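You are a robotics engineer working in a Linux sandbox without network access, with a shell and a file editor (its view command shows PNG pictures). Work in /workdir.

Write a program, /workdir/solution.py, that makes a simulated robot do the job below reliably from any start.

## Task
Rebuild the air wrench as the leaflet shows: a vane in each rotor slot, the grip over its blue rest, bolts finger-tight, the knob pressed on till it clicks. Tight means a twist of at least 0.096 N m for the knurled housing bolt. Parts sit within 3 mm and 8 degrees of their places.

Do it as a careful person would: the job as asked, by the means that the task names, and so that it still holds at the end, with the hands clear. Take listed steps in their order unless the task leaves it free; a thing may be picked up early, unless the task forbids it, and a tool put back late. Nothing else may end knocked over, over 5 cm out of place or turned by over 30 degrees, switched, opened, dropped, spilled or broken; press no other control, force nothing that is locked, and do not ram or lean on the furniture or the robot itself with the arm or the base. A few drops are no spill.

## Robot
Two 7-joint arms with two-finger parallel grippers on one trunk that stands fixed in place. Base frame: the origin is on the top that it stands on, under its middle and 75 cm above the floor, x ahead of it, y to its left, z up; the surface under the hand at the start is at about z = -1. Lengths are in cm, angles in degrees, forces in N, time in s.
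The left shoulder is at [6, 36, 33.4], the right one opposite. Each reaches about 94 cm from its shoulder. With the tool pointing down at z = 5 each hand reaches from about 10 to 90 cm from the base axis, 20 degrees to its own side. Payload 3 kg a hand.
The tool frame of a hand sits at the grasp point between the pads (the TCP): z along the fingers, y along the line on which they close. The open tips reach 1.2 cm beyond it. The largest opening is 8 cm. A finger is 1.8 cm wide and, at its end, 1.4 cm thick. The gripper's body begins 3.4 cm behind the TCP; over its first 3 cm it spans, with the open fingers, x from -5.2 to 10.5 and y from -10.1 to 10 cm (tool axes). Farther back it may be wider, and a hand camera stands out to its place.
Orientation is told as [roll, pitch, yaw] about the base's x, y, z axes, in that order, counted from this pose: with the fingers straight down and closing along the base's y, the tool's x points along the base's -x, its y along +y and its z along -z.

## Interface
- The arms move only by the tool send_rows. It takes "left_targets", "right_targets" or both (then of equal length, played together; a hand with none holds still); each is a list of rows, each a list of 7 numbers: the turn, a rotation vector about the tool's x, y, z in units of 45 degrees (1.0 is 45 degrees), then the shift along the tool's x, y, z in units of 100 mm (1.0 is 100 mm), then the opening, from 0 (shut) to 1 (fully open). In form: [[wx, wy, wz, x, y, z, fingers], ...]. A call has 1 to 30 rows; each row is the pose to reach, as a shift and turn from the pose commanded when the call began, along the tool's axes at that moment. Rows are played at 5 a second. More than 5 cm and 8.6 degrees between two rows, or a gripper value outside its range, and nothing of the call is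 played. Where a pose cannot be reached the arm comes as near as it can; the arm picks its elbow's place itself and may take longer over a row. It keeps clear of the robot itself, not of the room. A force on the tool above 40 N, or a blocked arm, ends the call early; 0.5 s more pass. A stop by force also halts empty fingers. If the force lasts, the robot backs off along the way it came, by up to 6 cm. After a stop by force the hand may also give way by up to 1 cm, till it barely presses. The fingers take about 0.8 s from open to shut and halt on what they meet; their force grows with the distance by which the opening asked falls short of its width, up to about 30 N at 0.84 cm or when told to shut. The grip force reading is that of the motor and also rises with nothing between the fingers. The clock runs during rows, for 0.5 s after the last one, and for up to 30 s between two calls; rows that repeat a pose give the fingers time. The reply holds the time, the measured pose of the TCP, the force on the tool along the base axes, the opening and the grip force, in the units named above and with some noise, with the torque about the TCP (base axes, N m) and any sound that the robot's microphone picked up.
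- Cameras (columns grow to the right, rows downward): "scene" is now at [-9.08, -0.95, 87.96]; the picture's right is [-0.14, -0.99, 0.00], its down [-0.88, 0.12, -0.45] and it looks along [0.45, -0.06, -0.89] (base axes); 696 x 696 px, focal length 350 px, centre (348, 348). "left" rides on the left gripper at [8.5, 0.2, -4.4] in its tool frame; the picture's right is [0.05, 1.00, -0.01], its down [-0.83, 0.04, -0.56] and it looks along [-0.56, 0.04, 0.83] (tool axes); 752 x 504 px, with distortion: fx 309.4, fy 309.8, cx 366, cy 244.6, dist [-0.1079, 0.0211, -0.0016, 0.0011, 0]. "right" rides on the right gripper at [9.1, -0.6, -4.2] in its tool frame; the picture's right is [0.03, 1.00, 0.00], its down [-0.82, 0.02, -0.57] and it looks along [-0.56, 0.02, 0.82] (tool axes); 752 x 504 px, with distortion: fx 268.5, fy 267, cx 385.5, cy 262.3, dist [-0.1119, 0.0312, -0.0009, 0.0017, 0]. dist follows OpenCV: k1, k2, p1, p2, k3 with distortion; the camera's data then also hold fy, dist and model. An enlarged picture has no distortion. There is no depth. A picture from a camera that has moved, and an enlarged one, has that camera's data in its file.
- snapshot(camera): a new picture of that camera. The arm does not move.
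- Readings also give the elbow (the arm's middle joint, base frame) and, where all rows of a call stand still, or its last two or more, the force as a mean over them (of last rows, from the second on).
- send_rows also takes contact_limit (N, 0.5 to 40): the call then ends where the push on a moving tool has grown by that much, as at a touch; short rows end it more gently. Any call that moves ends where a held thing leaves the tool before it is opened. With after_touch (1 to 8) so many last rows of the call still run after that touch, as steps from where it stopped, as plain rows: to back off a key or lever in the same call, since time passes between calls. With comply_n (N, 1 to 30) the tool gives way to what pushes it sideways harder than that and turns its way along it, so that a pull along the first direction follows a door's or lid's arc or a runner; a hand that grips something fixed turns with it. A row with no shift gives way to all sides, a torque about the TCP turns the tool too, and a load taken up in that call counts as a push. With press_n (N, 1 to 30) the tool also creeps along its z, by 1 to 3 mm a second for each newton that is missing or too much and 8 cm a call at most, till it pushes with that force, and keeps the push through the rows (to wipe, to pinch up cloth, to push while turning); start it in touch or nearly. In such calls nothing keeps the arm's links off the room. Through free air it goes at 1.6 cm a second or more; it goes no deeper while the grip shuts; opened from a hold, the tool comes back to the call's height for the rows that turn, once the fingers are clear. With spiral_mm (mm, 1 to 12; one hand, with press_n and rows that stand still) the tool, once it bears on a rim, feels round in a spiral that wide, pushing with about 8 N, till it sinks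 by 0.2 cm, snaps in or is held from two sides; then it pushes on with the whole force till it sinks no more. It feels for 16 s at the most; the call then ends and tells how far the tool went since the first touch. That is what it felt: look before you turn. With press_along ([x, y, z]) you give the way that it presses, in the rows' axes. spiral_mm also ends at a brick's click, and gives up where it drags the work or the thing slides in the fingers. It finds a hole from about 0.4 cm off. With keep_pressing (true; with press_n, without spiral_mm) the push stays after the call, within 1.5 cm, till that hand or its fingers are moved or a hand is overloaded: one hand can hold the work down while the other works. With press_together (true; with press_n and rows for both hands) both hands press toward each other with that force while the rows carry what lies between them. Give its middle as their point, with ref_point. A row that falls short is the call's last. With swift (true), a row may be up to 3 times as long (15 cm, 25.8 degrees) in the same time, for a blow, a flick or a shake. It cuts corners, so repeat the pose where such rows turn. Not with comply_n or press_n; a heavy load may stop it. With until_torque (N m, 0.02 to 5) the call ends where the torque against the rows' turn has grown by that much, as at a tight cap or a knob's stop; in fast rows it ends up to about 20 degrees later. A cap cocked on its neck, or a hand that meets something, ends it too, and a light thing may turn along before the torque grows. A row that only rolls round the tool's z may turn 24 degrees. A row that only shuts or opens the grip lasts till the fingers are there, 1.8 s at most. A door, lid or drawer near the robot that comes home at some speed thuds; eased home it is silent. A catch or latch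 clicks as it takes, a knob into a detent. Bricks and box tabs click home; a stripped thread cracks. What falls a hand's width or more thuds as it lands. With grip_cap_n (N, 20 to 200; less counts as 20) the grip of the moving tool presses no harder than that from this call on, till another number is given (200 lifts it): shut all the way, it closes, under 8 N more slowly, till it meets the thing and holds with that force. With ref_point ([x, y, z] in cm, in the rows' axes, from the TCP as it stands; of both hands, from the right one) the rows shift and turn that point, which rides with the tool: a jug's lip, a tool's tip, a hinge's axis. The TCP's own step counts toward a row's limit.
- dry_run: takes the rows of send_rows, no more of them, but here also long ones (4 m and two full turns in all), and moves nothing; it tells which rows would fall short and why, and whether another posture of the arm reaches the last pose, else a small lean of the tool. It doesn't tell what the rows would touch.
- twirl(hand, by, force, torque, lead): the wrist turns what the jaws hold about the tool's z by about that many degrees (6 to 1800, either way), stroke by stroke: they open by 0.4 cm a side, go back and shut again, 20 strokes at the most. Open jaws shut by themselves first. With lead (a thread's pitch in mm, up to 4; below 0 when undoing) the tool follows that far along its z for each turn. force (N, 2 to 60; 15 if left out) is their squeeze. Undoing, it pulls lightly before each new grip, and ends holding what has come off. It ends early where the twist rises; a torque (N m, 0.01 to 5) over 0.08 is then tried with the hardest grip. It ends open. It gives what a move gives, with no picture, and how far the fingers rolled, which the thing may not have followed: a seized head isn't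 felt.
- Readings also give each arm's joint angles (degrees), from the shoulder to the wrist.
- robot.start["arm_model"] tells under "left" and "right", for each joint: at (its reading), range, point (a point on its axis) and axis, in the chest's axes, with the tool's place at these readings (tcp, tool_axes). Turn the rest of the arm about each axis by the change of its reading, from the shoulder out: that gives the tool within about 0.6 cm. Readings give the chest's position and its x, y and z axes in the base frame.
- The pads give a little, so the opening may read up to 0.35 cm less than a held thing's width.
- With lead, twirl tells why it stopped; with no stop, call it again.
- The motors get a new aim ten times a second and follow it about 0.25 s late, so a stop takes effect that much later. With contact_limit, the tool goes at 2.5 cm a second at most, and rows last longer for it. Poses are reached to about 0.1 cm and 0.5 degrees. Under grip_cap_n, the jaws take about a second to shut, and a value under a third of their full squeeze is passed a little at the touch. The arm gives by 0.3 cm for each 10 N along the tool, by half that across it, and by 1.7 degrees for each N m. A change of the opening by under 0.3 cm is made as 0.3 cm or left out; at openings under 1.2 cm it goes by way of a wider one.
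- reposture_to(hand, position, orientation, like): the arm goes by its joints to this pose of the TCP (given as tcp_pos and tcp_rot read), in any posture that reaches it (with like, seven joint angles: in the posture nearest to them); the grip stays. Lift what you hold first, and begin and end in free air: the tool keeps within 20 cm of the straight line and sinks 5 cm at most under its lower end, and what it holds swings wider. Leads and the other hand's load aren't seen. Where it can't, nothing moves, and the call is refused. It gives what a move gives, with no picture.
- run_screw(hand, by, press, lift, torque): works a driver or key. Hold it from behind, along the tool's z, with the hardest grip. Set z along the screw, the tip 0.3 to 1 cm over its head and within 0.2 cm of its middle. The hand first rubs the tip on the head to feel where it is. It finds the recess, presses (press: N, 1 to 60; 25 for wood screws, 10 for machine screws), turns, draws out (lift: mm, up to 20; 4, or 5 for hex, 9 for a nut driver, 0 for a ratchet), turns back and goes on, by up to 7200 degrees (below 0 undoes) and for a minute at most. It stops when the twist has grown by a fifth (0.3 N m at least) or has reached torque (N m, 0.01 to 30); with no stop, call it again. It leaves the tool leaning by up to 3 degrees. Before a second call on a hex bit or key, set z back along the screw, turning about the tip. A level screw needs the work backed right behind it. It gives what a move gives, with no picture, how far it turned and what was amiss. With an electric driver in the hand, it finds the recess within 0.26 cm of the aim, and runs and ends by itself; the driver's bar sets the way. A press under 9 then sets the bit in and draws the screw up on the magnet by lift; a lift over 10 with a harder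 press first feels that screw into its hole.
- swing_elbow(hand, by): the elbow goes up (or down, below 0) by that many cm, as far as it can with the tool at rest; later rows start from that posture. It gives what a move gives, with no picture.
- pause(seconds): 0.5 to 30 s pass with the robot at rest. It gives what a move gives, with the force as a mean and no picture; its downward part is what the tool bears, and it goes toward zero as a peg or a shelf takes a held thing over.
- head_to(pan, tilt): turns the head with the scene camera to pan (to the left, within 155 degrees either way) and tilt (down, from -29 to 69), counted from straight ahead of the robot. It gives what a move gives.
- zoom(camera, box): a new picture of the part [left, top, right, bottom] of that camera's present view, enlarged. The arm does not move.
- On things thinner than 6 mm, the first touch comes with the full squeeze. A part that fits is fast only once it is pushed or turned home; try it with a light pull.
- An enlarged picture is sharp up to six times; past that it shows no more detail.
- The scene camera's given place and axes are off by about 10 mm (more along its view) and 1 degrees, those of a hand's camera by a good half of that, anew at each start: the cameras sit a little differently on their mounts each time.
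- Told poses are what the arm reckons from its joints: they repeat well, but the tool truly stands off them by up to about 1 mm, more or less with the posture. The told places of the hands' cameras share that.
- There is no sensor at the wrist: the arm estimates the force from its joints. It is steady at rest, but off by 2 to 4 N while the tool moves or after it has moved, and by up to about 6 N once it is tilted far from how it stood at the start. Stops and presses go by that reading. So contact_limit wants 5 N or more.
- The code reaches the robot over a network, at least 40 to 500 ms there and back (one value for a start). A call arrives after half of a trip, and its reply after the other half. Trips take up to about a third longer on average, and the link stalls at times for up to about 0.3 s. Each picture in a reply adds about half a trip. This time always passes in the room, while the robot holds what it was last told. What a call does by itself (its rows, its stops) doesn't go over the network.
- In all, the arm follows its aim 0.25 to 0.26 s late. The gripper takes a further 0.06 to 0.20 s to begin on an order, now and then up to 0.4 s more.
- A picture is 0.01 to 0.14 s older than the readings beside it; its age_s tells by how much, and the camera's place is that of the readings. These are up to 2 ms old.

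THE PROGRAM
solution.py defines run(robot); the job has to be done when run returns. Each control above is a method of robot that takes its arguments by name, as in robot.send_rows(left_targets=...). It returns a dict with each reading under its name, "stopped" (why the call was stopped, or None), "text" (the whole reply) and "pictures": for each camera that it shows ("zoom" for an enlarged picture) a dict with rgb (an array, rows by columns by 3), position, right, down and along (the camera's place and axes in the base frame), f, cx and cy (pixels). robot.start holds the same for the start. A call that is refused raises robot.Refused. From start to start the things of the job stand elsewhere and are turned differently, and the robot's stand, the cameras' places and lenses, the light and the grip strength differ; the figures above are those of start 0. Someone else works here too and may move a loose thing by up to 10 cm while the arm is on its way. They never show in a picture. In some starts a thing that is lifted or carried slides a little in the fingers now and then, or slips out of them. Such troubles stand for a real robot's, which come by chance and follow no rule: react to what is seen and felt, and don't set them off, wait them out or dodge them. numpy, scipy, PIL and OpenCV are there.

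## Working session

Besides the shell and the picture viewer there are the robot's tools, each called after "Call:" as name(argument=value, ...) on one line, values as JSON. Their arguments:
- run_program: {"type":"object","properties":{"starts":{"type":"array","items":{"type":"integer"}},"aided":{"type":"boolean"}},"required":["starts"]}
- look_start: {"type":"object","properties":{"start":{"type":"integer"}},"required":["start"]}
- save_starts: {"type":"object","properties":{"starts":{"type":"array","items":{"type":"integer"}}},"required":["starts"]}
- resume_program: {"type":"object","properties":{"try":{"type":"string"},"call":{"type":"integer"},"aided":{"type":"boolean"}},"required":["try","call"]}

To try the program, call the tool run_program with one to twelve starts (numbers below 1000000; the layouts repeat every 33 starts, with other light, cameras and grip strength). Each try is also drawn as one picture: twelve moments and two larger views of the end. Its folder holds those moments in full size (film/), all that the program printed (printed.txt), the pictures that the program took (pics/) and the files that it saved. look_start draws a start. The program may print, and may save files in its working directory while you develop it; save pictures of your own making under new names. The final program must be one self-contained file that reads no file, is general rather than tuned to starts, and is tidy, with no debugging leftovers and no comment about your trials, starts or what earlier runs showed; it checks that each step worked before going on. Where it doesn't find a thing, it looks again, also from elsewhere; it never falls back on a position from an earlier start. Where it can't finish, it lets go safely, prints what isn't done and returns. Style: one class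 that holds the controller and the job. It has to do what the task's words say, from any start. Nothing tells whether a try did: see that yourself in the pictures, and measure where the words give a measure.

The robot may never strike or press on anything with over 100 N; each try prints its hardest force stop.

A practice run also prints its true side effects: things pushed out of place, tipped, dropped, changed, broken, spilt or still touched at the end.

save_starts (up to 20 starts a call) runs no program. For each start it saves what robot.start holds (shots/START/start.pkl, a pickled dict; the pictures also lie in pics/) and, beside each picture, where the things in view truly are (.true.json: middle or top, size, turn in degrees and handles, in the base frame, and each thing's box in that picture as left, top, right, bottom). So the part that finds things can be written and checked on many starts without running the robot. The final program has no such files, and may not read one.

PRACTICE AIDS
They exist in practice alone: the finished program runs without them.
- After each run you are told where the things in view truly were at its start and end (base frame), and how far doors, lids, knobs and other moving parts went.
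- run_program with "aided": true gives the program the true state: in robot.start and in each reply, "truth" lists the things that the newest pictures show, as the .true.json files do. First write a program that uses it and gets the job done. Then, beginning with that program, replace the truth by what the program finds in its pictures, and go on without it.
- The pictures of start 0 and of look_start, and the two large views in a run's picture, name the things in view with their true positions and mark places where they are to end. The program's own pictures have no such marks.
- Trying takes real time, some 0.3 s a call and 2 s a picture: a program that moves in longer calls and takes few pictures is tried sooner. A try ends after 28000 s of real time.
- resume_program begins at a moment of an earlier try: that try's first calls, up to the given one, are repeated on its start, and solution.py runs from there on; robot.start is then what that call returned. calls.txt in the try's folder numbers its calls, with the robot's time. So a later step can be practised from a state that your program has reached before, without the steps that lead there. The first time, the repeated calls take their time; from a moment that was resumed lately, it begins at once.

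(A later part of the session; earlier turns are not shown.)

```bash
cd /workdir; cat src/a_geometry.py src/b_parts.py
```

```text
"""Rebuilds the air wrench in the order of its leaflet.

Every part is known by its shape. The shapes are found in the pictures by their edges, picked up
with a grip that suits both the bench and the seat, measured again in the hand by two cameras,
lowered by touch and looked at once more. Lengths are in cm, angles in degrees.
"""
from types import SimpleNamespace as Record

import cv2
import numpy as np
from numpy.linalg import inv, norm
from scipy.ndimage import gaussian_filter1d, maximum_filter1d
from scipy.optimize import least_squares
from scipy.spatial.transform import Rotation


# ---------------------------------------------------------------- poses

def pose(x=0.0, y=0.0, z=0.0, yaw=0.0, pitch=0.0, roll=0.0):
    T = np.eye(4)
    T[:3, :3] = Rotation.from_euler('xyz', [roll, pitch, yaw], degrees=True).as_matrix()
    T[:3, 3] = x, y, z
    return T


def twist(shift, turn):
    T = pose(*shift)
    T[:3, :3] = Rotation.from_rotvec(np.radians(turn)).as_matrix()
    return T


def turn_of(T):
    return np.degrees(Rotation.from_matrix(T[..., :3, :3]).as_rotvec())


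def yaw_of(T):
    return np.degrees(np.arctan2(T[..., 1, 0] - T[..., 0, 1], T[..., 0, 0] + T[..., 1, 1]))


def lean_of(T):
    return np.degrees(np.arccos(np.clip(T[..., 2, 2], -1, 1)))


def wrap(angle, period=360):
    return (angle + period / 2) % period - period / 2


def raised(T, height):
    T = T.copy()
    T[..., 2, 3] += height
    return T


def between(A, B, share):
    step = inv(A) @ B
    return A @ twist(share * step[:3, 3], share * turn_of(step))


def apply(T, points):
    points = np.asarray(points, float)
    if T.ndim == 2:
        return points @ T[:3, :3].T + T[:3, 3]
    return points @ T[:, :3, :3].transpose(0, 2, 1) + T[:, None, :3, 3]


def miss(T, goal, point):
    """How far sideways a point that rides on T is from where it would be at the goal; turns count too."""
    off = T @ inv(goal)
    return max(norm((apply(off, point) - point)[:2]), norm(turn_of(off)) / 14)


def alike(A, B):
    return abs(A - B)[:3, :3].max() < 0.35 and norm((A - B)[:3, 3]) < 10


def unit(v):
    return v / (norm(v, axis=-1, keepdims=True) + 1e-12)


def polar(radius, angle):
    return radius * np.cos(np.radians(angle)), radius * np.sin(np.radians(angle))


# ---------------------------------------------------------------- shapes
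# A shape tells which points lie in it and lists its edges as rows of point, direction and
# radius. A row with a radius lies on an axis and stands for the outline of the drum around it.

def circle(radius, z, at=(0, 0)):
    x, y = polar(1, np.linspace(0, 360, int(20 + 18 * radius), endpoint=False))
    return np.c_[at[0] + radius * x, at[1] + radius * y, z + 0 * x, -y, x, 0 * x, 0 * x]


def line(a, b, radius=0.0, spacing=0.35):
    a, b = np.array(a, float), np.array(b, float)
    count = int(1.5 + norm(b - a) / spacing)
    points = a + (np.arange(count)[:, None] + 0.5) / count * (b - a)
    return np.c_[points, np.tile([*unit(b - a), radius], (count, 1))]


def lathe(*profile, at=(0, 0)):
    """A turned shape, from (radius, z) pairs that run upward."""
    radii, heights = np.array(profile, float).T
    edges = [circle(r, z, at) for r, z in profile]
    for (r, low), (r_next, high) in zip(profile, profile[1:]):
        if r == r_next:
            edges += [line((*at, low), (*at, high), side * r, 0.15) for side in (-1, 1)]

    def has(P):
        return (P[:, 0] - at[0]) ** 2 + (P[:, 1] - at[1]) ** 2 < np.interp(P[:, 2], heights, radii, 0, 0) ** 2
    return Record(has=has, edges=np.vstack(edges))


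def prism(outline, low, high, frame=np.eye(4), spacing=0.35):
    outline = np.array(outline, float)
    corner, grain = outline.min(0) - 0.1, np.ptp(outline, axis=0).max() / 1500
    stencil = np.zeros(((outline.max(0) + 0.1 - corner) / grain).astype(int)[::-1], np.uint8)
    cv2.fillPoly(stencil, [((outline - corner) / grain).astype(np.int32)], 1)
    edges = np.vstack([line(*ends, spacing=spacing) for a, b in zip(outline, np.roll(outline, -1, 0))
                       for ends in (((*a, low), (*b, low)), ((*a, high), (*b, high)), ((*a, low), (*a, high)))])
    edges[:, :6] = np.c_[apply(frame, edges[:, :3]), edges[:, 3:6] @ frame[:3, :3].T]

    def has(P):
        P = apply(inv(frame), P)
        u, v = np.clip((P[:, :2] - corner) / grain, 0, np.array(stencil.shape[::-1]) - 1).astype(int).T
        return (stencil[v, u] > 0) & (P[:, 2] >= low) & (P[:, 2] <= high)
    return Record(has=has, edges=edges)


def box(x0, x1, y0, y1, z0, z1, spacing=0.35):
    return prism([(x0, y0), (x1, y0), (x1, y1), (x0, y1)], z0, z1, spacing=spacing)


def solid(add=(), cut=(), paint=(), rough=()):
    """Joins shapes. Painted lines count as edges; rough shapes take up room but give no edges."""
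    corners = np.vstack([s.edges[:, :3] for s in (*add, *rough)])
    low, high = corners.min(0) - 0.2, corners.max(0) + 0.2

    def has(points):
        inside = ((points > low) & (points < high)).all(-1)
        P = points[inside]
        filled = np.any([s.has(P) for s in (*add, *rough)], 0)
        for s in cut:
            filled &= ~s.has(P)
        inside[inside] = filled
        return inside

    edges = np.vstack([np.zeros((0, 7))] + [s.edges for s in (*add, *cut)])
    a = unit(np.cross(edges[:, 3:6], (0.31, 0.17, 0.93)))
    b = np.cross(edges[:, 3:6], a)
    x, y = polar(0.02, np.arange(0, 360, 10)[:, None, None])
    filled = has(edges[:, :3] + x * a + y * b).mean(0)
    sharp = (filled > 0.1) & (filled < 0.92) & (abs(filled - 0.5) > 0.07)
    grid = np.stack(np.meshgrid(*(np.arange(p, q, 0.17) for p, q in zip(low, high))), -1)
    full = has(grid)
    skin = full & ~np.all([np.roll(full, s, axis) for s in (-1, 1) for axis in range(3)], 0)
    return Record(has=has, edges=np.vstack([edges[sharp | (edges[:, 6] != 0)], *paint]),
                  skin=np.vstack([grid[skin], edges[sharp, :3], *(s.edges[:, :3] for s in rough)]))


def seen_edges(shape, T, eye, hiders=(), every=1):
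    """The edge points of a shape at T that can be seen from the eye, with their directions."""
    edges = shape.edges[::every]
    own_eye = apply(inv(T), eye)
    out = unit(np.cross(edges[:, 3:6], own_eye - edges[:, :3])) * np.sign(edges[:, 6:])
    P = edges[:, :3] + abs(edges[:, 6:]) * out
    seen = (edges[:, 6] == 0) | (shape.has(P - 0.02 * out) & ~shape.has(P + 0.02 * out))
    steps = np.r_[0.04, 0.08, np.arange(0.13, 2, 0.1), np.arange(2, 13, 0.25)][:, None, None]
    seen &= ~shape.has(P + steps * unit(own_eye - P)).any(0)
    P, directions = apply(T, P[seen]), edges[seen, 3:6] @ T[:3, :3].T
    for other in hiders:
        Q, other_eye = apply(inv(other.pose), P), apply(inv(other.pose), eye)
        seen = ~other.kind.shape.has(Q + steps[4:] * unit(other_eye - Q)).any(0)
        P, directions = P[seen], directions[seen]
    return P, directions


# ---------------------------------------------------------------- the parts

def chamfered(radius, low, high, chamfer, at=(0, 0)):
    ends = radius - chamfer
    return lathe((ends, low), (radius, low + abs(chamfer)), (radius, high - abs(chamfer)), (ends, high), at=at)


def drum(radius, low, high, at=(0, 0)):
    return lathe((radius, low), (radius, high), at=at)


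def ring(radius, z):
    return circle(radius, z)[::2, :3]


def lying(radius, length):
    return pose(-length / 2, 0, radius, pitch=90)


def kind(name, shape, colours, period=0, rests=(), roughness=0.0, reversible=False):
    """period: the turn after which the part looks the same again, 0 if it is round."""
    return Record(name=name, shape=shape, colours=colours, period=period, rests=[np.eye(4), *rests], roughness=roughness,
                  reversible=reversible, height=shape.skin[:, 2].max())


def wooden(name, x, y, z, *foot):
    """A bar on the bench. Its ends are drawn more densely, since they alone fix it lengthwise."""
    ends = [line((end, -y, z + 0.01), (end, y, z + 0.01), spacing=y / 25) for end in (-x, x)]
    shape = solid([box(-x, x, -y, y, 0, z), *foot], paint=ends)
    return kind(name, shape, dict(wood=shape.edges[:, :3] * (0.98, 0.9, 1)), period=180)


PIN_AT = (2.42, 0)
BOLTS_AT = [polar(3.555, a) for a in (0, 120, 240)]
LOBES = [polar(4.25 if abs(a) < 5 else 3.41, a + third)
         for third in (0, 120, 240) for a in (-4.4, 4.4, 22.2, 41, 60, 79, 97.8)]
SLOTTED = [apply(pose(yaw=a), (x, y, 0))[:2] for a in range(0, 360, 60)
           for x, y in [(1.984, -0.25), (0.862, -0.25), (0.862, 0.25), (1.984, 0.25), polar(2, 22), polar(2, 38)]]
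BLADE = [(0.4, 0), (0.5, 0.1), (0.5, 4.2), (0.4, 4.3), (-0.4, 4.3), (-0.5, 4.2), (-0.5, 0.1), (-0.4, 0)]
NOSE_HEIGHT = 6.07

NOSE = kind('nose', solid(
    [prism(LOBES, -1.1, 0)],
    [drum(2.85, -0.3, 0), drum(1.42, -1.1, -0.3), drum(0.7, -4, -1.1), drum(0.207, -1.1, -0.3, PIN_AT),
     *(drum(0.29, -1.1, 0, at) for at in BOLTS_AT)],
    rough=[drum(3.1, -2.4, -1.1), box(-13.6, 6.1, -5.1, 5.1, -6.07, -5.28), box(-2.3, 2.3, -4.3, 4.3, -5.3, -2.2),
           box(-11.8, -9.2, -1.6, 1.6, -5.3, 2), *(drum(0.6, -5.3, -4.8, (x, y)) for x in (-12.5, 5) for y in (-4, 4))]),
    dict(steel=ring(2.2, -0.3), blue=[(x, y, -5.3) for x in (-9.5, -8, -6.5) for y in (-3.5, 0, 3.5)]), period=360)
NOSE.rests = [pose(z=NOSE_HEIGHT)]
RACK = wooden('rack', 10.5, 1, 2.32, box(-11.26, 11.26, -1.75, 1.75, 0, 0.6))
BLOCK = wooden('block', 11.3, 2.5, 3)

PIN = kind('pin', solid([chamfered(0.2, 0, 6.6, 0.1)]), {}, rests=[lying(0.2, 6.6)], reversible=True)
BEARING = kind('bearing', solid([chamfered(1.4, 0, 0.8, 0.083)], [chamfered(0.6, 0, 0.8, -0.083)],
                                paint=[circle(0.87, 0.81), circle(1.136, 0.81)]),
               dict(red=ring(1, 0.8), steel=ring(0.3, 0.8)), reversible=True)
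FRONT = kind('front plate', solid([drum(2.8, 0, 0.8)], [drum(0.636, 0, 0.8), drum(0.22, 0, 0.8, PIN_AT)]),
             dict(yellow=ring(1.8, 0.8)), period=360, reversible=True)
ROTOR = kind('rotor', solid([prism(SLOTTED, 2.15, 6.45, spacing=0.25), chamfered(0.585, 0, 8.05, 0.18)]),
             dict(steel=ring(1.5, 6.45)), period=60, rests=[lying(2, 8.05) @ pose(yaw=a) for a in (0, 30)])
CYLINDER = kind('cylinder', solid([drum(2.8, 0, 4.4)], [drum(2.27, 0, 4.4, (-0.22, 0)), drum(0.224, 0, 4.4, PIN_AT)]),
                dict(dark=ring(1.5, 4.4)), period=360, rests=[lying(2.8, 4.4)], reversible=True)
VANE = kind('vane', solid([prism(BLADE, -0.125, 0.125, pose(roll=90), spacing=0.16)]),
            dict(orange=[(x, 0, z) for x in (-0.25, 0, 0.25) for z in (3.6, 4, 4.25)]), period=180,
            rests=[pose(0, 2.15, 0.125, roll=90)], reversible=True)
REAR = kind('rear plate', solid(
    [drum(2.8, 0, 0.8), drum(1.85, 0.8, 1.6)],
    [lathe((1.42, 0.8), (1.42, 1.5), (1.52, 1.6)), drum(0.636, 0, 0.8), drum(0.221, 0, 0.8, PIN_AT)]),
    dict(steel=ring(2.3, 0.8)), period=360, rests=[pose(z=2.73, pitch=77)])
HOUSING = kind('housing', solid(
    [prism(LOBES, 0, 6.6)], [drum(2.83, 0, 6.6), *(drum(0.275, 0, 6.6, at) for at in BOLTS_AT)],
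    rough=[box(-6.3, -3.3, -1.5, 1.5, 1, 5.8), box(-14, -6.3, -1.6, 1.6, 1.9, 5.4), box(-16.6, -14, -0.7, 0.7, 2.9, 4.3)]),
    dict(teal=ring(3.1, 6.6), dark=[(x, 0, 4.2) for x in (-8, -9.5, -11, -12.5)]), period=360)
HOUSING.rests = [pose(z=0.3, pitch=-5)]
COVER = kind('cover', solid(
    [prism(LOBES, 0, 0.6), lathe((1.3, 0.6), (1.3, 1.5), (1.2, 1.6)), lathe((0.4, 1.6), (0.4, 2.45), (0.285, 2.6))],
    [drum(0.289, 0, 0.6, at) for at in BOLTS_AT]), dict(dark=ring(2.6, 0.6)), period=120, rests=[pose(z=3.2, pitch=-70)])
BOLT = kind('bolt', solid([chamfered(0.24, 0, 8.1, 0.1), lathe((0.67, 8), (0.67, 9.69), (0.56, 9.8))]), {},
            rests=[pose(-4.9, 0, 0.24, pitch=87)], roughness=0.15)
KNOB = kind('knob', solid([lathe((1.173, 0), (1.173, 1.43), (1.03, 1.6))]), dict(red=[*ring(0.7, 1.6), *ring(0.2, 1.6)]),
            rests=[lying(1.2, 1.6)], roughness=0.2)
THIN = PIN, BOLT, VANE
KEYED = FRONT, REAR, CYLINDER, ROTOR

BASE_PLATES = kind('base plates', solid(
    rough=[box(-4, 15.9, y, y + 20, -1, 0.1) for y in (-46, 26)],
    paint=[line((15.9, 26 * side, 0), (x, y * side, 0)) for side in (-1, 1) for x, y in ((0, 26), (15.9, 40))]), {})


# ---------------------------------------------------------------- the hands and their grips
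# A hand's frame has z up the wrist, the fingers closing along y and the camera on the side of -x.

TOOL_AXES = np.array([-1, 1, -1])
FINGER = kind('finger', solid(rough=[prism([(0, -1.2), (1.45, -1.2), (1.6, 0.6), (2.7, 2.6), (2.7, 3.4), (0, 3.4)],
                                           -0.92, 0.92, pose(yaw=90, roll=90))]), {})
PALM = kind('palm', solid(rough=[box(-1.9, 1.9, -10.2, 10.2, 3.4, 10.7)]), {})


def thinned(points, grain):
    """One point for each cell of that size: the lowest."""
    points = points[np.argsort(points[:, 2])]
    return points[np.unique((points / grain).round(), axis=0, return_index=True)[1]]


def lattice(xs, ys, zs):
    return np.stack(np.meshgrid(xs, ys, zs), -1).reshape(-1, 3)


FINGER_POINTS = np.array([(x, y, z) for x in np.linspace(-0.9, 0.9, 7) for z in np.arange(-1.2, 3.4, 0.4)
                          for y in np.linspace(0, np.interp(z, (-1.2, 0.6, 2.6), (1.45, 1.6, 2.7)), 6)])
PALM_POINTS = np.vstack([
    lattice(np.linspace(-1.85, 1.85, 7), np.linspace(-10.2, 10.2, 35), 3.5),
    [(side * (1.85 + (z - 3.5) * (0.23 - 0.011 * abs(y))), y, z) for side in (-1, 1) for y in np.linspace(-10.2, 10.2, 27) for z in range(4, 11)],
    lattice(np.linspace(3, 5.25, 4), np.linspace(-1.7, 1.7, 7), (4.4, 5.6, 6.8, 8.1)),
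    apply(pose(-9.35, 0, 6.55, pitch=-34), lattice(*[np.linspace(-1.4, 1.4, 5)] * 3)), line((-8.3, 0, 6.8), (-3, 0, 8.8))[:, :3],
    lattice(np.linspace(-3.8, 3.8, 7), range(-9, -3), 11),
    *(circle(min(z / 2.4, 5.8), z)[::4, :3] for z in range(11, 34, 3))])
SLIDES = sorted(lattice((0, -0.6, 0.6), (0, -0.6, 0.6, -1.2, 1.2, -1.8), np.arange(-45, 46, 9)),
                key=lambda slide: norm(slide / (0.7, 0.9, 14)))


def finger_points(gap):
    one = FINGER_POINTS + (0, gap / 2, 0)
    return np.vstack([one, one * (1, -1, 1)])


def grip(at, width, bite, yaws=None, cost=0.0, skew=0):
    """A pinch about a point of the part, or a height on its axis. That point lies `bite` above the fingertips."""
    return Record(at=at if np.ndim(at) else (0, 0, at), width=width, bite=bite, yaws=yaws, cost=cost, skew=skew,
                  opening=np.clip(width + 0.9 + abs(skew) / 21, 1.4, 8))


def askew(heights, width, bite, yaws=None):
    """Pinches of a thin lying part, also aslant: it swings into line as the fingers close."""
    return [grip(at, width, bite, yaws, number / 4 + abs(skew) / 20, skew)
            for number, at in enumerate(heights) for skew in (0, -16, 16, -33, 33, -50, 50)]


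def handling(kind, drop, rim, *grips, fallen):
    """drop: from how high over its seat the part may be let go. rim: how far off its axis it may be pressed."""
    kind.drop, kind.rim, kind.grips, kind.fallen_grips = drop, rim, grips, fallen


ENDS, FACES, EDGES = 'ends', (0, 180), (90, 270)
handling(PIN, 0.3, 0, grip(4.6, 0.4, 1.0), grip(5.95, 0.4, 0.75, cost=1),
         fallen=[*askew((5.6, 4.5, 3.3), 0.4, 0.2), grip(3.3, 6.6, 0.2, ENDS, 3)])
handling(BEARING, 0.66, 0, grip(0.62, 2.8, 0.17), fallen=[grip(0.4, 2.8, 0.3), grip(0.4, 0.8, 0.3, ENDS)])
handling(FRONT, 0.7, 1.4, grip(0.55, 5.6, 0.25), fallen=[grip(0.4, 5.6, 0.5), grip(0.4, 0.8, -1, ENDS)])
handling(ROTOR, 0.3, 0, grip(5.6, 4, 0.8), grip(7.5, 1.17, 0.7, cost=0.5),
         fallen=[grip(5.6, 4, 1.1), grip(4.3, 4, 1.1, cost=0.5), grip(7.4, 1.17, 0.9, cost=0.5), grip(1, 1.17, 0.8, cost=1),
                 grip(4.3, 4, 0.5, cost=2)])
handling(CYLINDER, 0.3, 2.6, grip(3.6, 5.6, 0.8), fallen=[grip(3.2, 5.6, 1), grip(2.2, 4.4, 0, ENDS)])
handling(VANE, 3.1, 0.4, *(grip((x, 0, 3.85), 0.25, 0.45, FACES) for x in (-0.4, 0.4)),
         fallen=[grip(3.9, 1, 0.125, EDGES), *askew((3.2, 2.15), 1, 0.125, (*EDGES, 84, 96, 264, 276)),
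                 grip(2.15, 4.3, 0.125, ENDS, 1), grip(3.8, 0.25, 0.45, FACES), grip(2.15, 0.25, 0.3, FACES)])
handling(REAR, 0.3, 1.6, grip(1.27, 3.7, 0.33), grip(0.52, 5.6, 0.28, cost=0.3), fallen=[grip(0.4, 5.6, 0.7), grip(1.2, 3.7, 0.4)])
handling(HOUSING, 1.3, 3.2, grip((-4.9, 0, 4.4), 3, 0.9, (180,)), grip((-4.9, 0, 4.4), 3, 0.9, (0,), cost=5),
         grip((-3.05, 0, 6.3), 0.72, 0.33, EDGES, cost=3),
         fallen=[grip((-4.9, 0, 3.4), 3, 0.9, FACES), grip((-5.3, 0, 3.4), 4.8, 0.8, ENDS), grip((-9, 0, 3.6), 3.2, 0.9, FACES, 3)])
handling(COVER, 0.1, 0, grip(1.25, 2.6, 0.38), grip(2.2, 0.8, 0.35, cost=1.5),
         fallen=[grip(1.3, 2.6, 0.4), grip(2.2, 0.8, 0.5, cost=1),
                 *(grip((*polar(0.42, a), 0.3), 7.6, 0.5, (a + 90, a + 270), 3) for a in (0, 120, 240))])
handling(BOLT, 0.5, 0, grip(9, 1.38, 0.7),
         fallen=[grip(8.9, 1.38, 0.6), *askew((6.5, 4, 1.5), 0.48, 0.25)])
handling(KNOB, 0.7, 0, grip(1, 2.35, 0.6), fallen=[grip(0.8, 2.35, 0.7), grip(0.8, 1.6, 0.6, ENDS, 1)])


def has_fallen(part):
    return lean_of(part.pose) > 20


def either_way_up(part):
    """The poses that a part may be said to have: both ends of some parts are alike."""
    poses = [part.pose, part.pose @ pose(z=part.kind.height, roll=180)]
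    return [T for T in poses if lean_of(T) < 110] if part.kind.reversible else poses[:1]


def holds(part, finely=False):
    """Ways in which a hand fits on the part from above: for each grip, poses of the hand in the part's frame."""
    fallen, up = has_fallen(part), part.pose[2, :3]
    tilts = range(-55, 56, 5) if finely or fallen else (0, 10, -10, 20, -20, 30, -30, 45, -45, 55, -55)
    shifts = [pose(aside) for aside in ((0, -0.3, 0.3) if finely else (0,))]
    for g in part.kind.fallen_grips if fallen else part.kind.grips:
        if g.yaws is ENDS:
            turned = [pose(*g.at, roll=roll) for roll in (-90, 90)]
        else:
            level = fallen * np.degrees(np.arctan2(up[1], up[0]))
            turned = [pose(*g.at, yaw) for yaw in g.yaws or level + np.arange(0, 360, 5 if finely else 10)]
        if fallen:
            turned = [T @ pose(pitch=np.degrees(np.arctan2(up @ T[:3, 0], up @ T[:3, 2]))) @ pose(yaw=g.skew) for T in turned]
            tilted = [pose(z=-g.bite, pitch=tilt) @ shift @ pose(-np.clip(tilt / 20, -0.9, 0.9), 0, 1.2)
                      for tilt in tilts for shift in ([np.eye(4)] if tilt else [pose(x) for x in (0, -0.6, 0.6)])]
        else:
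            tilted = [pose(pitch=tilt) @ shift @ pose(-0.4 * np.sign(tilt) * (g.bite < 0.42), 0, 1.2 - g.bite)
                      for tilt in tilts for shift in shifts]
        poses = (np.array(turned)[:, None] @ tilted).reshape(-1, 4, 4)
        bulk = np.vstack([finger_points(g.opening if g.skew else g.width + 0.3), PALM_POINTS[::3] - (0, 0, 0.3)])
        yield g, np.reshape([T for T in poses[upright(part.pose @ poses)] if not part.kind.shape.has(apply(T, bulk)).any()], (-1, 4, 4))


def upright(poses):
    return (lean_of(poses) < 57) & (abs(poses[:, 2, 1]) < 0.5)


def squared(held, g):
    """How a part comes to lie in the hand as the flat pads close on it."""
    if g.yaws is ENDS:
        across = held[:3, 2]
    else:
        across = held[:3, :3] @ pose(yaw=g.yaws[0])[:3, 1] if g.yaws else unit((0, 1, 0) - held[1, 2] * held[:3, 2])
    pinch = apply(held, g.at)
    return twist(pinch * (1, 0, 1), np.degrees(np.cross(across, (0, np.sign(across[1]), 0)))) @ pose(*-pinch) @ held


def standoff(grasp):
    return raised(grasp @ pose(z=4), 2)


def wrist_state(hand, H):
    """How far the wrist is from the shoulder, how far it is bent back, and the yaw that the last joint has in mid-range."""
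    up = H[..., :3, 2]
    flange = H[..., :3, 3] + 21 * up - hand.shoulder
    wrist = flange - 8.8 * unit(flange - (flange * up).sum(-1, keepdims=True) * up)
    span = norm(wrist, axis=-1)
    forearm = np.arccos(np.minimum((span ** 2 + 476) / (78.6 * span), 1)) - np.arcsin(wrist[..., 2] / span)
    bend = np.degrees(forearm - np.arcsin(0.999 * (up * unit(flange * (1, 1, 0))).sum(-1))) - 78
    return span, bend, np.degrees(np.arctan2(flange[..., 1], flange[..., 0])) - 45 * hand.side


def strain(hand, H):
    """How awkward poses are for an arm; infinite where they are out of its reach."""
    span, bend, easy_yaw = wrist_state(hand, H)
    swing = abs(wrap(yaw_of(H) - easy_yaw))
    cost = (swing / 135) ** 4 + (span - np.clip(span, 28, 64)) ** 2 / 25 + (lean_of(H) / 28) ** 2 + np.clip(bend - 10, 0, 45) ** 2 / 300
    room = norm((H[..., :3, 3] + 24 * H[..., :3, 2] - hand.shoulder * (1, -1, 1))[..., :2], axis=-1)
    cost += np.maximum(27 - room, 0) / 3
    return np.where((span > 22.3) & (span < 70.5) & (swing < 156) & (room > 14), cost, np.inf)


# ---------------------------------------------------------------- heights over the bench

MAP_CORNER, MAP_CELL, MAP_SIZE = np.array([-20, -90]), 0.15, (720, 1200)
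MARGINS = 0, 0.4, 0.9, 1.6
WALL = 99


def map_cells(points):
    cells = np.clip((points[..., :2] - MAP_CORNER) / MAP_CELL, 0, np.array(MAP_SIZE) - 1).astype(int)
    return cells[..., 0], cells[..., 1]


def stamp(heights, points):
    np.maximum.at(heights, map_cells(points), points[:, 2])


def shortfall(heights, poses, points):
    """By how much each pose has to rise before all its points are above the map."""
    P = apply(poses, points)
    return (heights[map_cells(P)] - P[..., 2]).max(-1)


def hidden(heights, eye, points):
    """The share of the points that the things on the map hide from the eye."""
    rays = points + unit(eye - points) * np.arange(1, 16, 0.4)[:, None, None]
    return (heights[map_cells(rays)] > rays[..., 2]).any(0).mean()


def ways_out(goal, free):
    """For each cell of the map, the length of the way over free cells to a cell of the goal."""
    reached, lengths = goal.astype(np.uint8), np.zeros(MAP_SIZE, np.float32)
    for _ in range(90):
        lengths += 2 * MAP_CELL * (reached == 0)
        reached |= grow(reached, 2) & free
    return lengths


def narrowly(relief):
    """The same maps with smaller margins, for when there is no other way."""
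    return relief[:1] + relief[:3]


def hand_shortfalls(relief, poses, gap):
    """The same for a whole hand: with no margin to the sides, a small one and a wide one."""
    return np.array([np.maximum(shortfall(relief[k], poses, finger_points(gap)),
                                shortfall(relief[k + 1], poses, PALM_POINTS) + 0.2 + 0.3 * k) for k in range(3)])
```

```bash
cd /workdir; cat src/c_vision.py
```

```text
# ---------------------------------------------------------------- pictures
# A view stands at told.pose @ mount.pose: where the robot says, mended by the calibration.

def make_view(rgb, f, centre, told, mount):
    pixels = rgb[::5, ::5].reshape(-1, 3) + 6.0
    grey = np.median(pixels[np.argsort(np.ptp(pixels, axis=1) / pixels.max(1))[:len(pixels) * 2 // 3]], 0)
    return Record(rgb=rgb, tone=20 * np.sqrt(rgb.astype(np.float32) + 8), f=f, centre=np.array(centre),
                  told=Record(pose=told), mount=mount, grey=grey)


def camera_pose(picture):
    T = pose(*picture['position'])
    T[:3, :3] = Rotation.from_matrix(np.array([picture[k] for k in ('right', 'down', 'along')]).T).as_matrix()
    return T


def eye_of(view):
    return view.told.pose @ view.mount.pose


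def project(view, points):
    q = apply(inv(eye_of(view)), points)
    return view.f * q[..., :2] / np.maximum(q[..., 2:], 0.1) + view.centre


def on_plane(view, pixels, z):
    C = eye_of(view)
    rays = np.c_[(pixels - view.centre) / view.f, np.ones(len(pixels))] @ C[:3, :3].T
    return C[:3, 3] + rays * (z - C[2, 3]) / rays[:, 2:]


def sample(image, pixels, how=cv2.INTER_LINEAR):
    return cv2.remap(image, pixels.astype(np.float32), None, how)


def stitch(tiles, f=1500):
    spans = np.array([(np.array([[0, 0], t.rgb.shape[1::-1]]) - t.centre) / t.f for t in tiles]) * f
    centre = -spans.min((0, 1))
    size = tuple(int(n) - 2 for n in spans.max((0, 1)) + centre)
    total = weight = 0
    for t in tiles:
        warp = np.c_[np.eye(2) * f / t.f, centre - t.centre * f / t.f]
        fade = np.outer(*(np.bartlett(n + 2)[1:-1] for n in t.rgb.shape[:2])).astype(np.float32)
        total = total + cv2.warpAffine(t.rgb * fade[..., None], warp, size)
        weight = weight + cv2.warpAffine(fade, warp, size)
    rgb = (total / (weight[..., None] + 1e-12)).round().astype(np.uint8)
    return make_view(rgb, f, centre, tiles[0].told.pose, tiles[0].mount)


def is_colour(rgb, grey, name):
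    """Which pixels have the named colour, judged against the grey of the bench."""
    hue, saturation, value = cv2.split(cv2.cvtColor((rgb + np.float32(6)) / np.float32(grey), cv2.COLOR_RGB2HSV))
    if name == 'dark':
        return (value < 0.72) & (saturation < 0.4)
    if name == 'steel':
        return saturation < 0.3
    usual, spread, least = dict(red=(7, 23, 0.27), orange=(22, 24, 0.42), yellow=(43, 21, 0.27), wood=(38, 30, 0.17),
                                teal=(186, 22, 0.27), blue=(214, 22, 0.27))[name]
    return (abs(wrap(hue - usual)) < spread) & (saturation > least)


def coloured(view, points, name):
    return is_colour(sample(view.rgb, project(view, points)[None]), view.grey, name).mean()


def colour_share(views, kind, T):
    return float(np.mean([coloured(view, apply(T, points), name) for view in views for name, points in kind.colours.items()] or 1))


def edge_profiles(view, P, directions, reach, by_colour):
    """Looks across each model edge and rates the picture's edges that lie within reach of it."""
    C = eye_of(view)
    uv = project(view, P)
    inside = ((uv > 4) & (uv < np.array(view.rgb.shape[1::-1]) - 5)).all(1)
    if inside.sum() < 3:
        return None
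    P, uv = P[inside], uv[inside]
    scale = view.f / ((P - C[:3, 3]) @ C[:3, 2])
    along = (project(view, P + 0.01 * directions[inside]) - uv) / 0.01
    length = np.minimum(norm(along, axis=1) / scale, 1)
    along = unit(along)
    across = along[:, ::-1] * (-1, 1)
    span = max(reach * scale.mean(), 2.0)
    step = max(0.25, span / 60)
    offsets = np.arange(-span - 7, span + 7, step)
    pixels = uv[:, None] + across[:, None] * offsets[:, None]
    strips = np.array([sample(view.tone, pixels + k * along[:, None], cv2.INTER_CUBIC) for k in range(-2, 3)])
    if by_colour:
        grey = unit(np.sqrt(view.grey))
        strips = 0.7 * (strips - (strips @ grey)[..., None] * grey)
    sharp, soft = (norm(gaussian_filter1d(strips.mean(0), blur / step, axis=1, order=1, mode='nearest'), axis=2) / step
                   for blur in (0.9, 3))
    slope = 1.6 * np.maximum(sharp - soft, 0)
    askew = norm(gaussian_filter1d(strips[3:].sum(0) - strips[:2].sum(0), 0.9 / step, axis=1), axis=2) / 6
    rating = slope ** 2 / (slope ** 2 + 12 * askew ** 2 + 9)
    rating[:, 1:-1] *= (sharp[:, 1:-1] > sharp[:, :-2]) & (sharp[:, 1:-1] >= sharp[:, 2:])
    rating[:, abs(offsets) > span + 3] = 0
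    best = np.argsort(-rating, axis=1)[:, :8]
    pull = np.c_[across, -(across * (uv - view.centre)).sum(1) / view.f] * scale[:, None] @ C[:3, :3].T
    return Record(points=P, pull=pull, offsets=offsets[best], rating=np.take_along_axis(rating, best, 1),
                  length=length, span=np.full(len(P), span))


def loose(owner, shift, turn, about=None):
    """Lets fit() move a pose by about this much, along and about the axes of a given frame."""
    spread = np.r_[np.broadcast_to(shift, 3), np.broadcast_to(turn, 3)] + 1e-5
    return Record(owner=owner, spread=spread, frame=np.eye(4) if about is None else inv(owner.pose) @ about)


def fit(views, parts, freedoms, reach, hiders=()):
    """Moves the freed poses until the parts' edges lie on the pictures' edges.

    Leaves with each part its support: the share of its edges that is borne out, in all and by each picture.
    """
    stiffness = np.concatenate([f.spread for f in freedoms]) ** -2.0
    moved = np.zeros(len(stiffness))
    edges = {}
    for span in [*np.geomspace(reach, 0.03, max(2, int(np.log2(reach / 0.03)) + 1)), 0.03]:
        strips, rows, owners = [], [], []
        for part in parts:
            part.support, part.supports = 0.0, np.zeros(len(views))
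        for number, view in enumerate(views):
            C = eye_of(view)
            for index, part in enumerate(parts):
                if (id(view), index) not in edges or any(f.owner is part for f in freedoms):
                    others = [h for h in hiders if h is not part]
                    edges[id(view), index] = seen_edges(part.kind.shape, part.pose, C[:3, 3], others)
                P, directions = edges[id(view), index]
                bare = P[:, 2] > part.buried
                strip = edge_profiles(view, P[bare], directions[bare], max(span, part.kind.roughness),
                                      by_colour=part.kind is VANE and span > 0.11)
                if strip is None:
                    continue
                J = np.zeros((len(strip.points), len(stiffness)))
                for k, f in enumerate(freedoms):
                    if any(f.owner is o for o in (part, view.told, view.mount)):
                        W = (C if f.owner is view.mount else f.owner.pose) @ f.frame
                        lever = np.radians(np.cross(strip.points - W[:3, 3], strip.pull))
                        sign = 1 if f.owner is part else -1
                        J[:, 6 * k:6 * k + 6] = sign * np.c_[strip.pull @ W[:3, :3], lever @ W[:3, :3]]
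                strips.append(strip)
                rows.append(J)
                owners.append(np.full(len(J), index * len(views) + number))
        if not strips:
            return
        J, owners = np.vstack(rows), np.concatenate(owners)
        offsets, rating, length, spans = (np.concatenate([getattr(s, k) for s in strips])
                                          for k in ('offsets', 'rating', 'length', 'span'))
        step = np.zeros(len(stiffness))
        for narrowing in np.geomspace(0.7, 0.17, 20):
            width = np.maximum(spans * narrowing, 0.8)
            gaps = offsets - (J @ step)[:, None]
            odds = rating * np.exp(-0.5 * (gaps / width[:, None]) ** 2)
            total = odds.sum(1)
            weight = length * total / (total + 0.3) / (1 + width ** 2)
            gaps = (odds * gaps).sum(1) / (total + 1e-9)
            step += np.linalg.solve(J.T @ (J * weight[:, None]) + np.diag(stiffness),
                                    J.T @ (weight * gaps) - stiffness * (moved + step))
        moved += step
        for f, s in zip(freedoms, step.reshape(-1, 6)):
            f.owner.pose = f.owner.pose @ f.frame @ twist(s[:3], s[3:]) @ inv(f.frame)
        borne, shown = (np.bincount(owners, w, len(parts) * len(views)).reshape(len(parts), -1)
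                        for w in (length * odds.max(1), length))
        for part, some, all_ in zip(parts, borne, shown):
            part.support, part.supports = some.sum() / (all_.sum() + 3), some / (all_ + 3)


def best_fit(views, part, starts, freedom, hiders):
    """Fits a part from several starts, and from more of them the less the pictures bear it out."""
    best = 0.0, part.pose
    for count, part.pose in enumerate(starts):
        fit(views, [part], [freedom], 0.4, hiders)
        best = max(best, (part.support + 0.05 * (count == 0), part.pose), key=lambda b: b[0])
        if count >= 4 and best[0] > 0.5 - 0.003 * count:
            break
    part.pose = best[1]
    fit(views, [part], [freedom], 0.1, hiders)
    if part.kind in KEYED and lean_of(part.pose) < 45:
        best = part.support, part.pose
        find_turn(views, part)
        fit(views, [part], [freedom], 0.1, hiders)
        part.support, part.pose = max(best, (part.support - 0.005, part.pose), key=lambda b: b[0])


def find_turn(views, part):
    """Turns a round part about its axis to where its holes or slots show."""
    P, directions = seen_edges(part.kind.shape, np.eye(4), np.array([0, 0, 60.0]))
    telling = abs((unit(P * (1, 1, 0)) * directions).sum(1)) > 0.3
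    telling &= P[:, 2] > P[telling, 2].max() - 0.05
    turns = np.array([part.pose @ pose(yaw=a) for a in np.arange(-part.kind.period / 2, part.kind.period / 2, 0.5)])
    P, Q = apply(turns, P[telling]), apply(turns, P[telling] + 0.01 * directions[telling])
    score = 0
    for view in views:
        uv = project(view, P)
        across = unit(project(view, Q) - uv)[..., ::-1] * (-1, 1)
        across *= max(1.0, 0.04 * view.f / norm(eye_of(view)[:3, 3] - part.pose[:3, 3]))
        tone = cv2.GaussianBlur(view.tone, (0, 0), 1)
        contrast = norm(sample(tone, uv + across) - sample(tone, uv - across), axis=2)
        score = score + (contrast / (contrast + 15)).mean(1)
    part.pose = turns[np.argmax(score)]


def edge_rays(view, mask, z, cell):
    """The rays to the edges within a mask, and the planes through the eye in which those edges lie."""
    C = eye_of(view)
    zoom = min(1.0, 1.3 * (C[2, 3] - z) / view.f / cell)
    tone = cv2.GaussianBlur(cv2.resize(view.tone, None, fx=zoom, fy=zoom, interpolation=cv2.INTER_AREA), (0, 0), 0.7)
    gx, gy = (cv2.Scharr(tone, cv2.CV_32F, *order).astype(np.int16) for order in ((1, 0), (0, 1)))
    mask = cv2.resize(mask.astype(np.uint8), tone.shape[1::-1], interpolation=cv2.INTER_NEAREST)
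    v, u = np.nonzero(cv2.Canny(gx, gy, 90, 170, L2gradient=True) * mask)
    channel = np.hypot(gx[v, u], gy[v, u]).argmax(1)
    across = unit(np.c_[gx[v, u, channel], gy[v, u, channel]].astype(float))
    xy = ((np.c_[u, v] + 0.5) / zoom - 0.5 - view.centre) / view.f
    planes = (unit(np.c_[across, -(across * xy).sum(1)]) @ C[:3, :3].T).astype(np.float32)
    rays = np.c_[xy, np.ones(len(xy))] @ C[:3, :3].T
    return Record(eye=C[:3, 3], planes=planes, slopes=rays[:, :2] / np.minimum(rays[:, 2:], -0.2))


def vote(views, masks, kind, poses, cell, buried, play):
    """Lets the edges within the masks vote for where over the bench each of the poses may be.

    With much play in height, each picture votes by itself, and the height is where the pictures agree.
    """
    z, margin = poses[0][2, 3], norm(kind.shape.edges[:, :3], axis=1).max() + 1
    sights = [edge_rays(view, mask, z, cell) for view, mask in zip(views, masks)]
    ground = np.vstack([s.eye[:2] + s.slopes * (z - s.eye[2]) for s in sights])
    if len(ground) < 10:
        return []
    corner, centre = ground.min(0) - margin, np.median(ground, 0)
    size = ((ground.max(0) + margin - corner) / cell).astype(int)

    def tally(sight, T):
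        eye = sight.eye - (*centre, 0)
        P, directions = seen_edges(kind.shape, T, eye, every=1 + len(kind.shape.edges) // 300)
        P, directions = P[P[:, 2] > buried], directions[P[:, 2] > buried]
        slant = norm(np.cross(directions, unit(eye - P)), axis=1)
        i, j = np.nonzero(abs(sight.planes @ (directions / slant[:, None]).T.astype(np.float32)) < 0.16)
        cells = ((sight.eye[:2] + sight.slopes[i] * (P[j, 2:] - sight.eye[2]) - P[j, :2] - corner) / cell).astype(int)
        on_grid = ((cells >= 0) & (cells < size)).all(1)
        votes = np.bincount(np.ravel_multi_index(cells[on_grid].T, size), slant[j[on_grid]] / slant.sum(), size.prod())
        return cv2.GaussianBlur(votes.reshape(size).astype(np.float32), (5, 5), 0.8)

    def peaks(votes):
        for _ in range(min(3 + 250 // len(poses), 60)):
            _, score, _, (b, a) = cv2.minMaxLoc(votes)
            yield score, corner + cell * np.array([a + 0.5, b + 0.5])
            cv2.circle(votes, (b, a), int(0.8 / cell), 0, -1)

    def votes_for(places, level, eye, votes):
        spots = eye[:2] + (places - eye)[:, :2] * (eye[2] - level) / (eye[2] - places[:, 2:])
        return votes[tuple(np.clip((spots - corner) / cell, 0, size - 1).astype(int).T)]

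    found = []
    for T in poses:
        x, y, level = apply(T, (0, 0, kind.height / 2))
        T = pose(-x, -y) @ T
        tallies = [tally(sight, T) for sight in sights]
        if play < 1 or len(views) == 1:
            found += [(score, pose(*spot) @ T) for score, spot in peaks(sum(tallies))]
            continue
        for sight, votes in zip(sights, tallies):
            for _, spot in peaks(votes.copy()):
                ray = sight.eye - (*spot, level)
                places = (*spot, level) + np.outer(np.arange(-play, play, cell / 2), ray / ray[2])
                scores = np.prod([votes_for(places, level, s.eye, v) for s, v in zip(sights, tallies)], 0)
                found.append((scores.max(), pose(*places[scores.argmax()] - (0, 0, level)) @ T))
    return sorted(found, key=lambda f: -f[0])


def make_part(kind, T):
    return Record(kind=kind, pose=T, buried=-np.inf, support=0.0, score=0.0)


def middle(part):
    return apply(part.pose, (0, 0, part.kind.height / 2))


def skin(part):
    return apply(part.pose, part.kind.shape.skin)


def surroundings(part):
    """Points around what shows of a part."""
    points = apply(part.pose, part.kind.shape.edges[:, :3])
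    return (thinned(points[points[:, 2] > part.buried], 0.5)[:, None] + ring(1.2, 0)).reshape(-1, 3)


def settle(views, part, reach, play):
    """Fits a part that rests on the bench or on something else. With much play in height, it may also lean any way."""
    lean = 10 if play >= 1 and len(views) > 1 else 6 if part.kind is HOUSING else 3 if part.kind in THIN or lean_of(part.pose) > 3 else 0.5
    frame = pose(*middle(part))
    spread = (1, 1, 0.2 if part.kind is HOUSING else play), (lean, lean, 10)
    fit(views, [part], [loose(part, *spread, frame)], reach)
    if part.kind in KEYED:
        if lean_of(part.pose) < 45:
            find_turn(views, part)
        else:
            fit(views, [part], [loose(part, 0.05, (0.5, 0.5, 20))], 0.4)
        fit(views, [part], [loose(part, *spread, frame)], 0.15)


def all_turns(kind, rests, bench):
    poses = []
    for rest in rests:
        if lean_of(rest) > 45:
            yaws = range(0, 360, 4 if kind in THIN else 6)
        elif kind in (FRONT, REAR, CYLINDER):
            yaws = range(0, 360, 45 if kind is CYLINDER else 360)
        else:
            yaws = range(0, kind.period or 1, 12 if kind in (VANE, ROTOR) else 2 if kind in (RACK, BLOCK) else 6)
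        poses += [pose(z=bench, yaw=a) @ rest for a in yaws]
    return poses


def tumbles(kind, height):
    """Poses that point every way, with their middle at that height."""
    step, poses = 9 if kind in THIN else 15, []
    spins = range(0, kind.period, 20 if kind is not VANE else 30) if kind in (VANE, ROTOR, COVER, HOUSING) else (0,)
    for lean in range(0, 91 if kind.reversible else 181, step):
        for yaw in np.linspace(0, 360, int(360 / step * np.sin(np.radians(lean))) + 1, endpoint=False):
            poses += [pose(z=height, yaw=yaw, pitch=lean) @ pose(z=-kind.height / 2, yaw=spin) for spin in spins]
    return poses


def search(views, masks, kind, poses, cell, tries, buried=-np.inf, play=0.05, likelihood=lambda part: 1):
    """The likeliest places of a kind of part within the masks, the best first."""
    seeds, found = [], []
    votes = [(score * likelihood(make_part(kind, T)), T) for score, T in vote(views, masks, kind, poses, cell, buried, play)[:1500]]
    for score, T in sorted(votes, key=lambda v: -v[0]):
        if any(norm(T[:3, 3] - S[:3, 3]) < 0.6 and norm(T[:3, 2] - S[:3, 2]) < 0.3
               and (kind not in (NOSE, HOUSING, VANE) or norm(T[:3, 0] - S[:3, 0]) < 0.3) for S in seeds):
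            continue
        if score and colour_share(views, kind, T) > 0.3:
            seeds.append(T)
        if len(seeds) == tries:
            break
    for T in seeds:
        part = make_part(kind, T)
        part.buried = buried
        settle(views, part, max(2 * cell, 0.25, 0.4 * (play >= 1)), play)
        part.score = part.supports.prod() ** (1 / len(views)) * colour_share(views, kind, part.pose) * likelihood(part)
        found.append(part)
    distinct = []
    for part in sorted(found, key=lambda p: -p.score):
        if all(norm(middle(part) - middle(other)) > 1.5 for other in distinct):
            distinct.append(part)
    return distinct


def patch(view, points):
    """The part of a picture that the hull of the points covers."""
    mask = np.zeros(view.rgb.shape[:2], np.uint8)
    ahead = points[apply(inv(eye_of(view)), points)[:, 2] > 3]
    if len(ahead):
        cv2.fillConvexPoly(mask, cv2.convexHull(np.clip(project(view, ahead), -3e4, 3e4).astype(np.int32)), 1)
    return mask > 0


def outline(view, points, margin=0.25):
    """The part of a picture that a close swarm of points covers."""
    mask = np.zeros(view.rgb.shape[:2], np.uint8)
    u, v = np.clip(project(view, points), 0, np.array(mask.shape[::-1]) - 1).T
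    mask[v.astype(int), u.astype(int)] = 1
    return grow(mask, margin * view.f / norm(eye_of(view)[:3, 3] - points.mean(0))) > 0


def grow(image, radius):
    size = 2 * int(round(radius)) + 1
    return cv2.dilate(image, cv2.getStructuringElement(cv2.MORPH_ELLIPSE, (size, size)))


def zones_of(kind, views, masks, bench):
    """The masks, cut down to the colour that a kind of part has."""
    for name in {'red', 'orange', 'wood'} & set(kind.colours):
        masks = [mask & (grow(is_colour(view.rgb, view.grey, name).astype(np.uint8), 0.4 * view.f / (eye_of(view)[2, 3] - bench)) > 0)
                 for view, mask in zip(views, masks)]
    return masks


def find_parts(views, masks, wanted, bench, holder=None):
    """Finds the wanted kinds on the bench or in a holder, the plainest first, so that their edges cannot mislead later on."""
    found = []
    cell = max(0.08, 2 * (eye_of(views[0])[2, 3] - bench) / views[0].f)
    for kind in (BLOCK, RACK, HOUSING, COVER, CYLINDER, FRONT, REAR, BEARING, KNOB, ROTOR, VANE, BOLT, PIN):
        count = sum(k is kind for k in wanted)
        for rests in (kind.rests[:1], [] if holder else kind.rests[1:]):
            if not count or not rests:
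                continue
            poses, buried = all_turns(kind, rests, bench), bench + holder.kind.height + 0.1 if holder else -np.inf
            if kind is VANE and holder:
                poses = [raised(T, 0.55) for T in poses if abs(wrap(yaw_of(T) - yaw_of(holder.pose), 180)) > 75]
            for part in search(views, zones_of(kind, views, masks, bench), kind, poses, cell, 8 + 3 * count, buried)[:count]:
                if part.score > (0.24 if len(views) > 1 else 0.29):
                    found.append(part)
                    masks = [mask & ~outline(view, skin(part)) for view, mask in zip(views, masks)]
                    count -= 1
    return found


def end_contrast(views, part):
    """How plainly a thin part stops at both its ends, as a mere edge of something bigger would not."""
    steps, contrasts = np.array([0.35, 0.5, 0.65]), []
    for end in (0, part.kind.height):
        sides = np.array([apply(part.pose, lattice((-0.1, 0.1), (-0.1, 0.1), end + way * steps)) for way in (-1, 1)])
        tones = np.array([sample(view.tone, project(view, sides)) for view in views])
        in_picture = tones.max(3).min((1, 2)) > 57
        contrasts.append((norm(tones[:, 0] - tones[:, 1], axis=2).mean(1) * in_picture).mean())
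    return min(contrasts)


def find_stray(views, masks, kind, bench, likelihood):
    """Finds a part that may lie on the bench, lean on something or lie on top of it."""
    zones, found = zones_of(kind, views, masks, bench), []
    on_top = [T for level in np.arange(5.7, 14, 2.4) for T in all_turns(kind, kind.rests, bench + level)]
    for poses, play in ((all_turns(kind, kind.rests, bench), 0.05), (tumbles(kind, bench + 1.3), 1.3),
                        (tumbles(kind, bench + 3.7) + on_top, 1.3)):
        found += search(views, zones, kind, poses, 0.12, 14, play=play,
                        likelihood=lambda part: likelihood(part) * (min(end_contrast(views, part) / 40, 1) if kind in THIN else 1))
        if any(part.score > 0.55 for part in found):
            break
    return sorted(found, key=lambda part: -part.score)[:1]


def odd_spots(view, mask, bench, before=None):
    """Places on the bench where the mask holds the most sharp edges, or the most that an earlier picture lacks."""
    now, then = (norm(cv2.GaussianBlur(v.tone, (0, 0), 1) - cv2.GaussianBlur(v.tone, (0, 0), 3), axis=2) for v in (view, before or view))
    if before:
        now -= grow(cv2.resize(then, now.shape[::-1]), 2)
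    busy, pixels = cv2.GaussianBlur(np.clip(now - 8, 0, 10) * mask, (0, 0), 20), []
    for _ in range(4):
        pixels.append(cv2.minMaxLoc(busy)[3])
        cv2.circle(busy, pixels[-1], 100, 0, -1)
    return list(on_plane(view, np.array(pixels), bench))


def find_leaflet(view, bench):
    """The corners of the standing leaflet, from the long bright edge on which it stands."""
    x, y = np.meshgrid(np.arange(-16, 14, 0.2), np.arange(-55, 55, 0.25), indexing='ij')
    light = cv2.GaussianBlur(view.tone.mean(2), (0, 0), 1.5)
    best = 0, None
    for yaw in np.arange(-30, 30, 0.4):
        T = pose(54, 0, bench, yaw)
        flat = sample(light, project(view, apply(T, np.stack([x, y, 0 * x], -1))))
        rise = np.minimum(flat[3:-1], flat[4:]) - flat[:-4]
        rise = np.where(rise > 14, np.minimum(rise, 60), -250)
        total = np.cumsum(rise, 1)
        run = total - np.minimum.accumulate(total, 1)
        row, end = np.unravel_index(run.argmax(), run.shape)
        start = total[row, :end + 1].argmin()
        if 30 < y[0, end] - y[0, start] < 55 and run[row, end] > best[0]:
            width = y[0, end] - y[0, start]
            best = run[row, end], apply(T, [(x[row, 0] + back * width, side, up * width)
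                                            for back, up in ((-0.008, 0), (0.23, 0.65), (0.475, 0))
                                            for side in (y[0, start] - 0.5, y[0, end] + 0.5)])
    return best[1]


def find_wood(view, mask, bench):
    """Points that cover the wooden things: as high over each spot as their outline allows."""
    wood = cv2.morphologyEx((is_colour(cv2.blur(view.rgb, (3, 3)), view.grey, 'wood') & mask).astype(np.uint8),
                            cv2.MORPH_OPEN, np.ones((3, 3)))
    wood = cv2.morphologyEx(wood, cv2.MORPH_CLOSE, np.ones((21, 21)))
    wood = cv2.morphologyEx(wood, cv2.MORPH_OPEN, np.ones((17, 17)))
    grid = np.stack(np.meshgrid(np.arange(0, 70, 0.15), np.arange(-60, 60, 0.15), bench), -1)[:, :, 0]
    levels = np.linspace(0.7, 3.1, 5)
    filled = np.cumprod([sample(wood, project(view, grid + (0, 0, z))) for z in levels], 0).sum(0).astype(int)
    return grid[filled > 0] + np.outer(levels[np.minimum(filled[filled > 0], 4)], (0, 0, 1))
```

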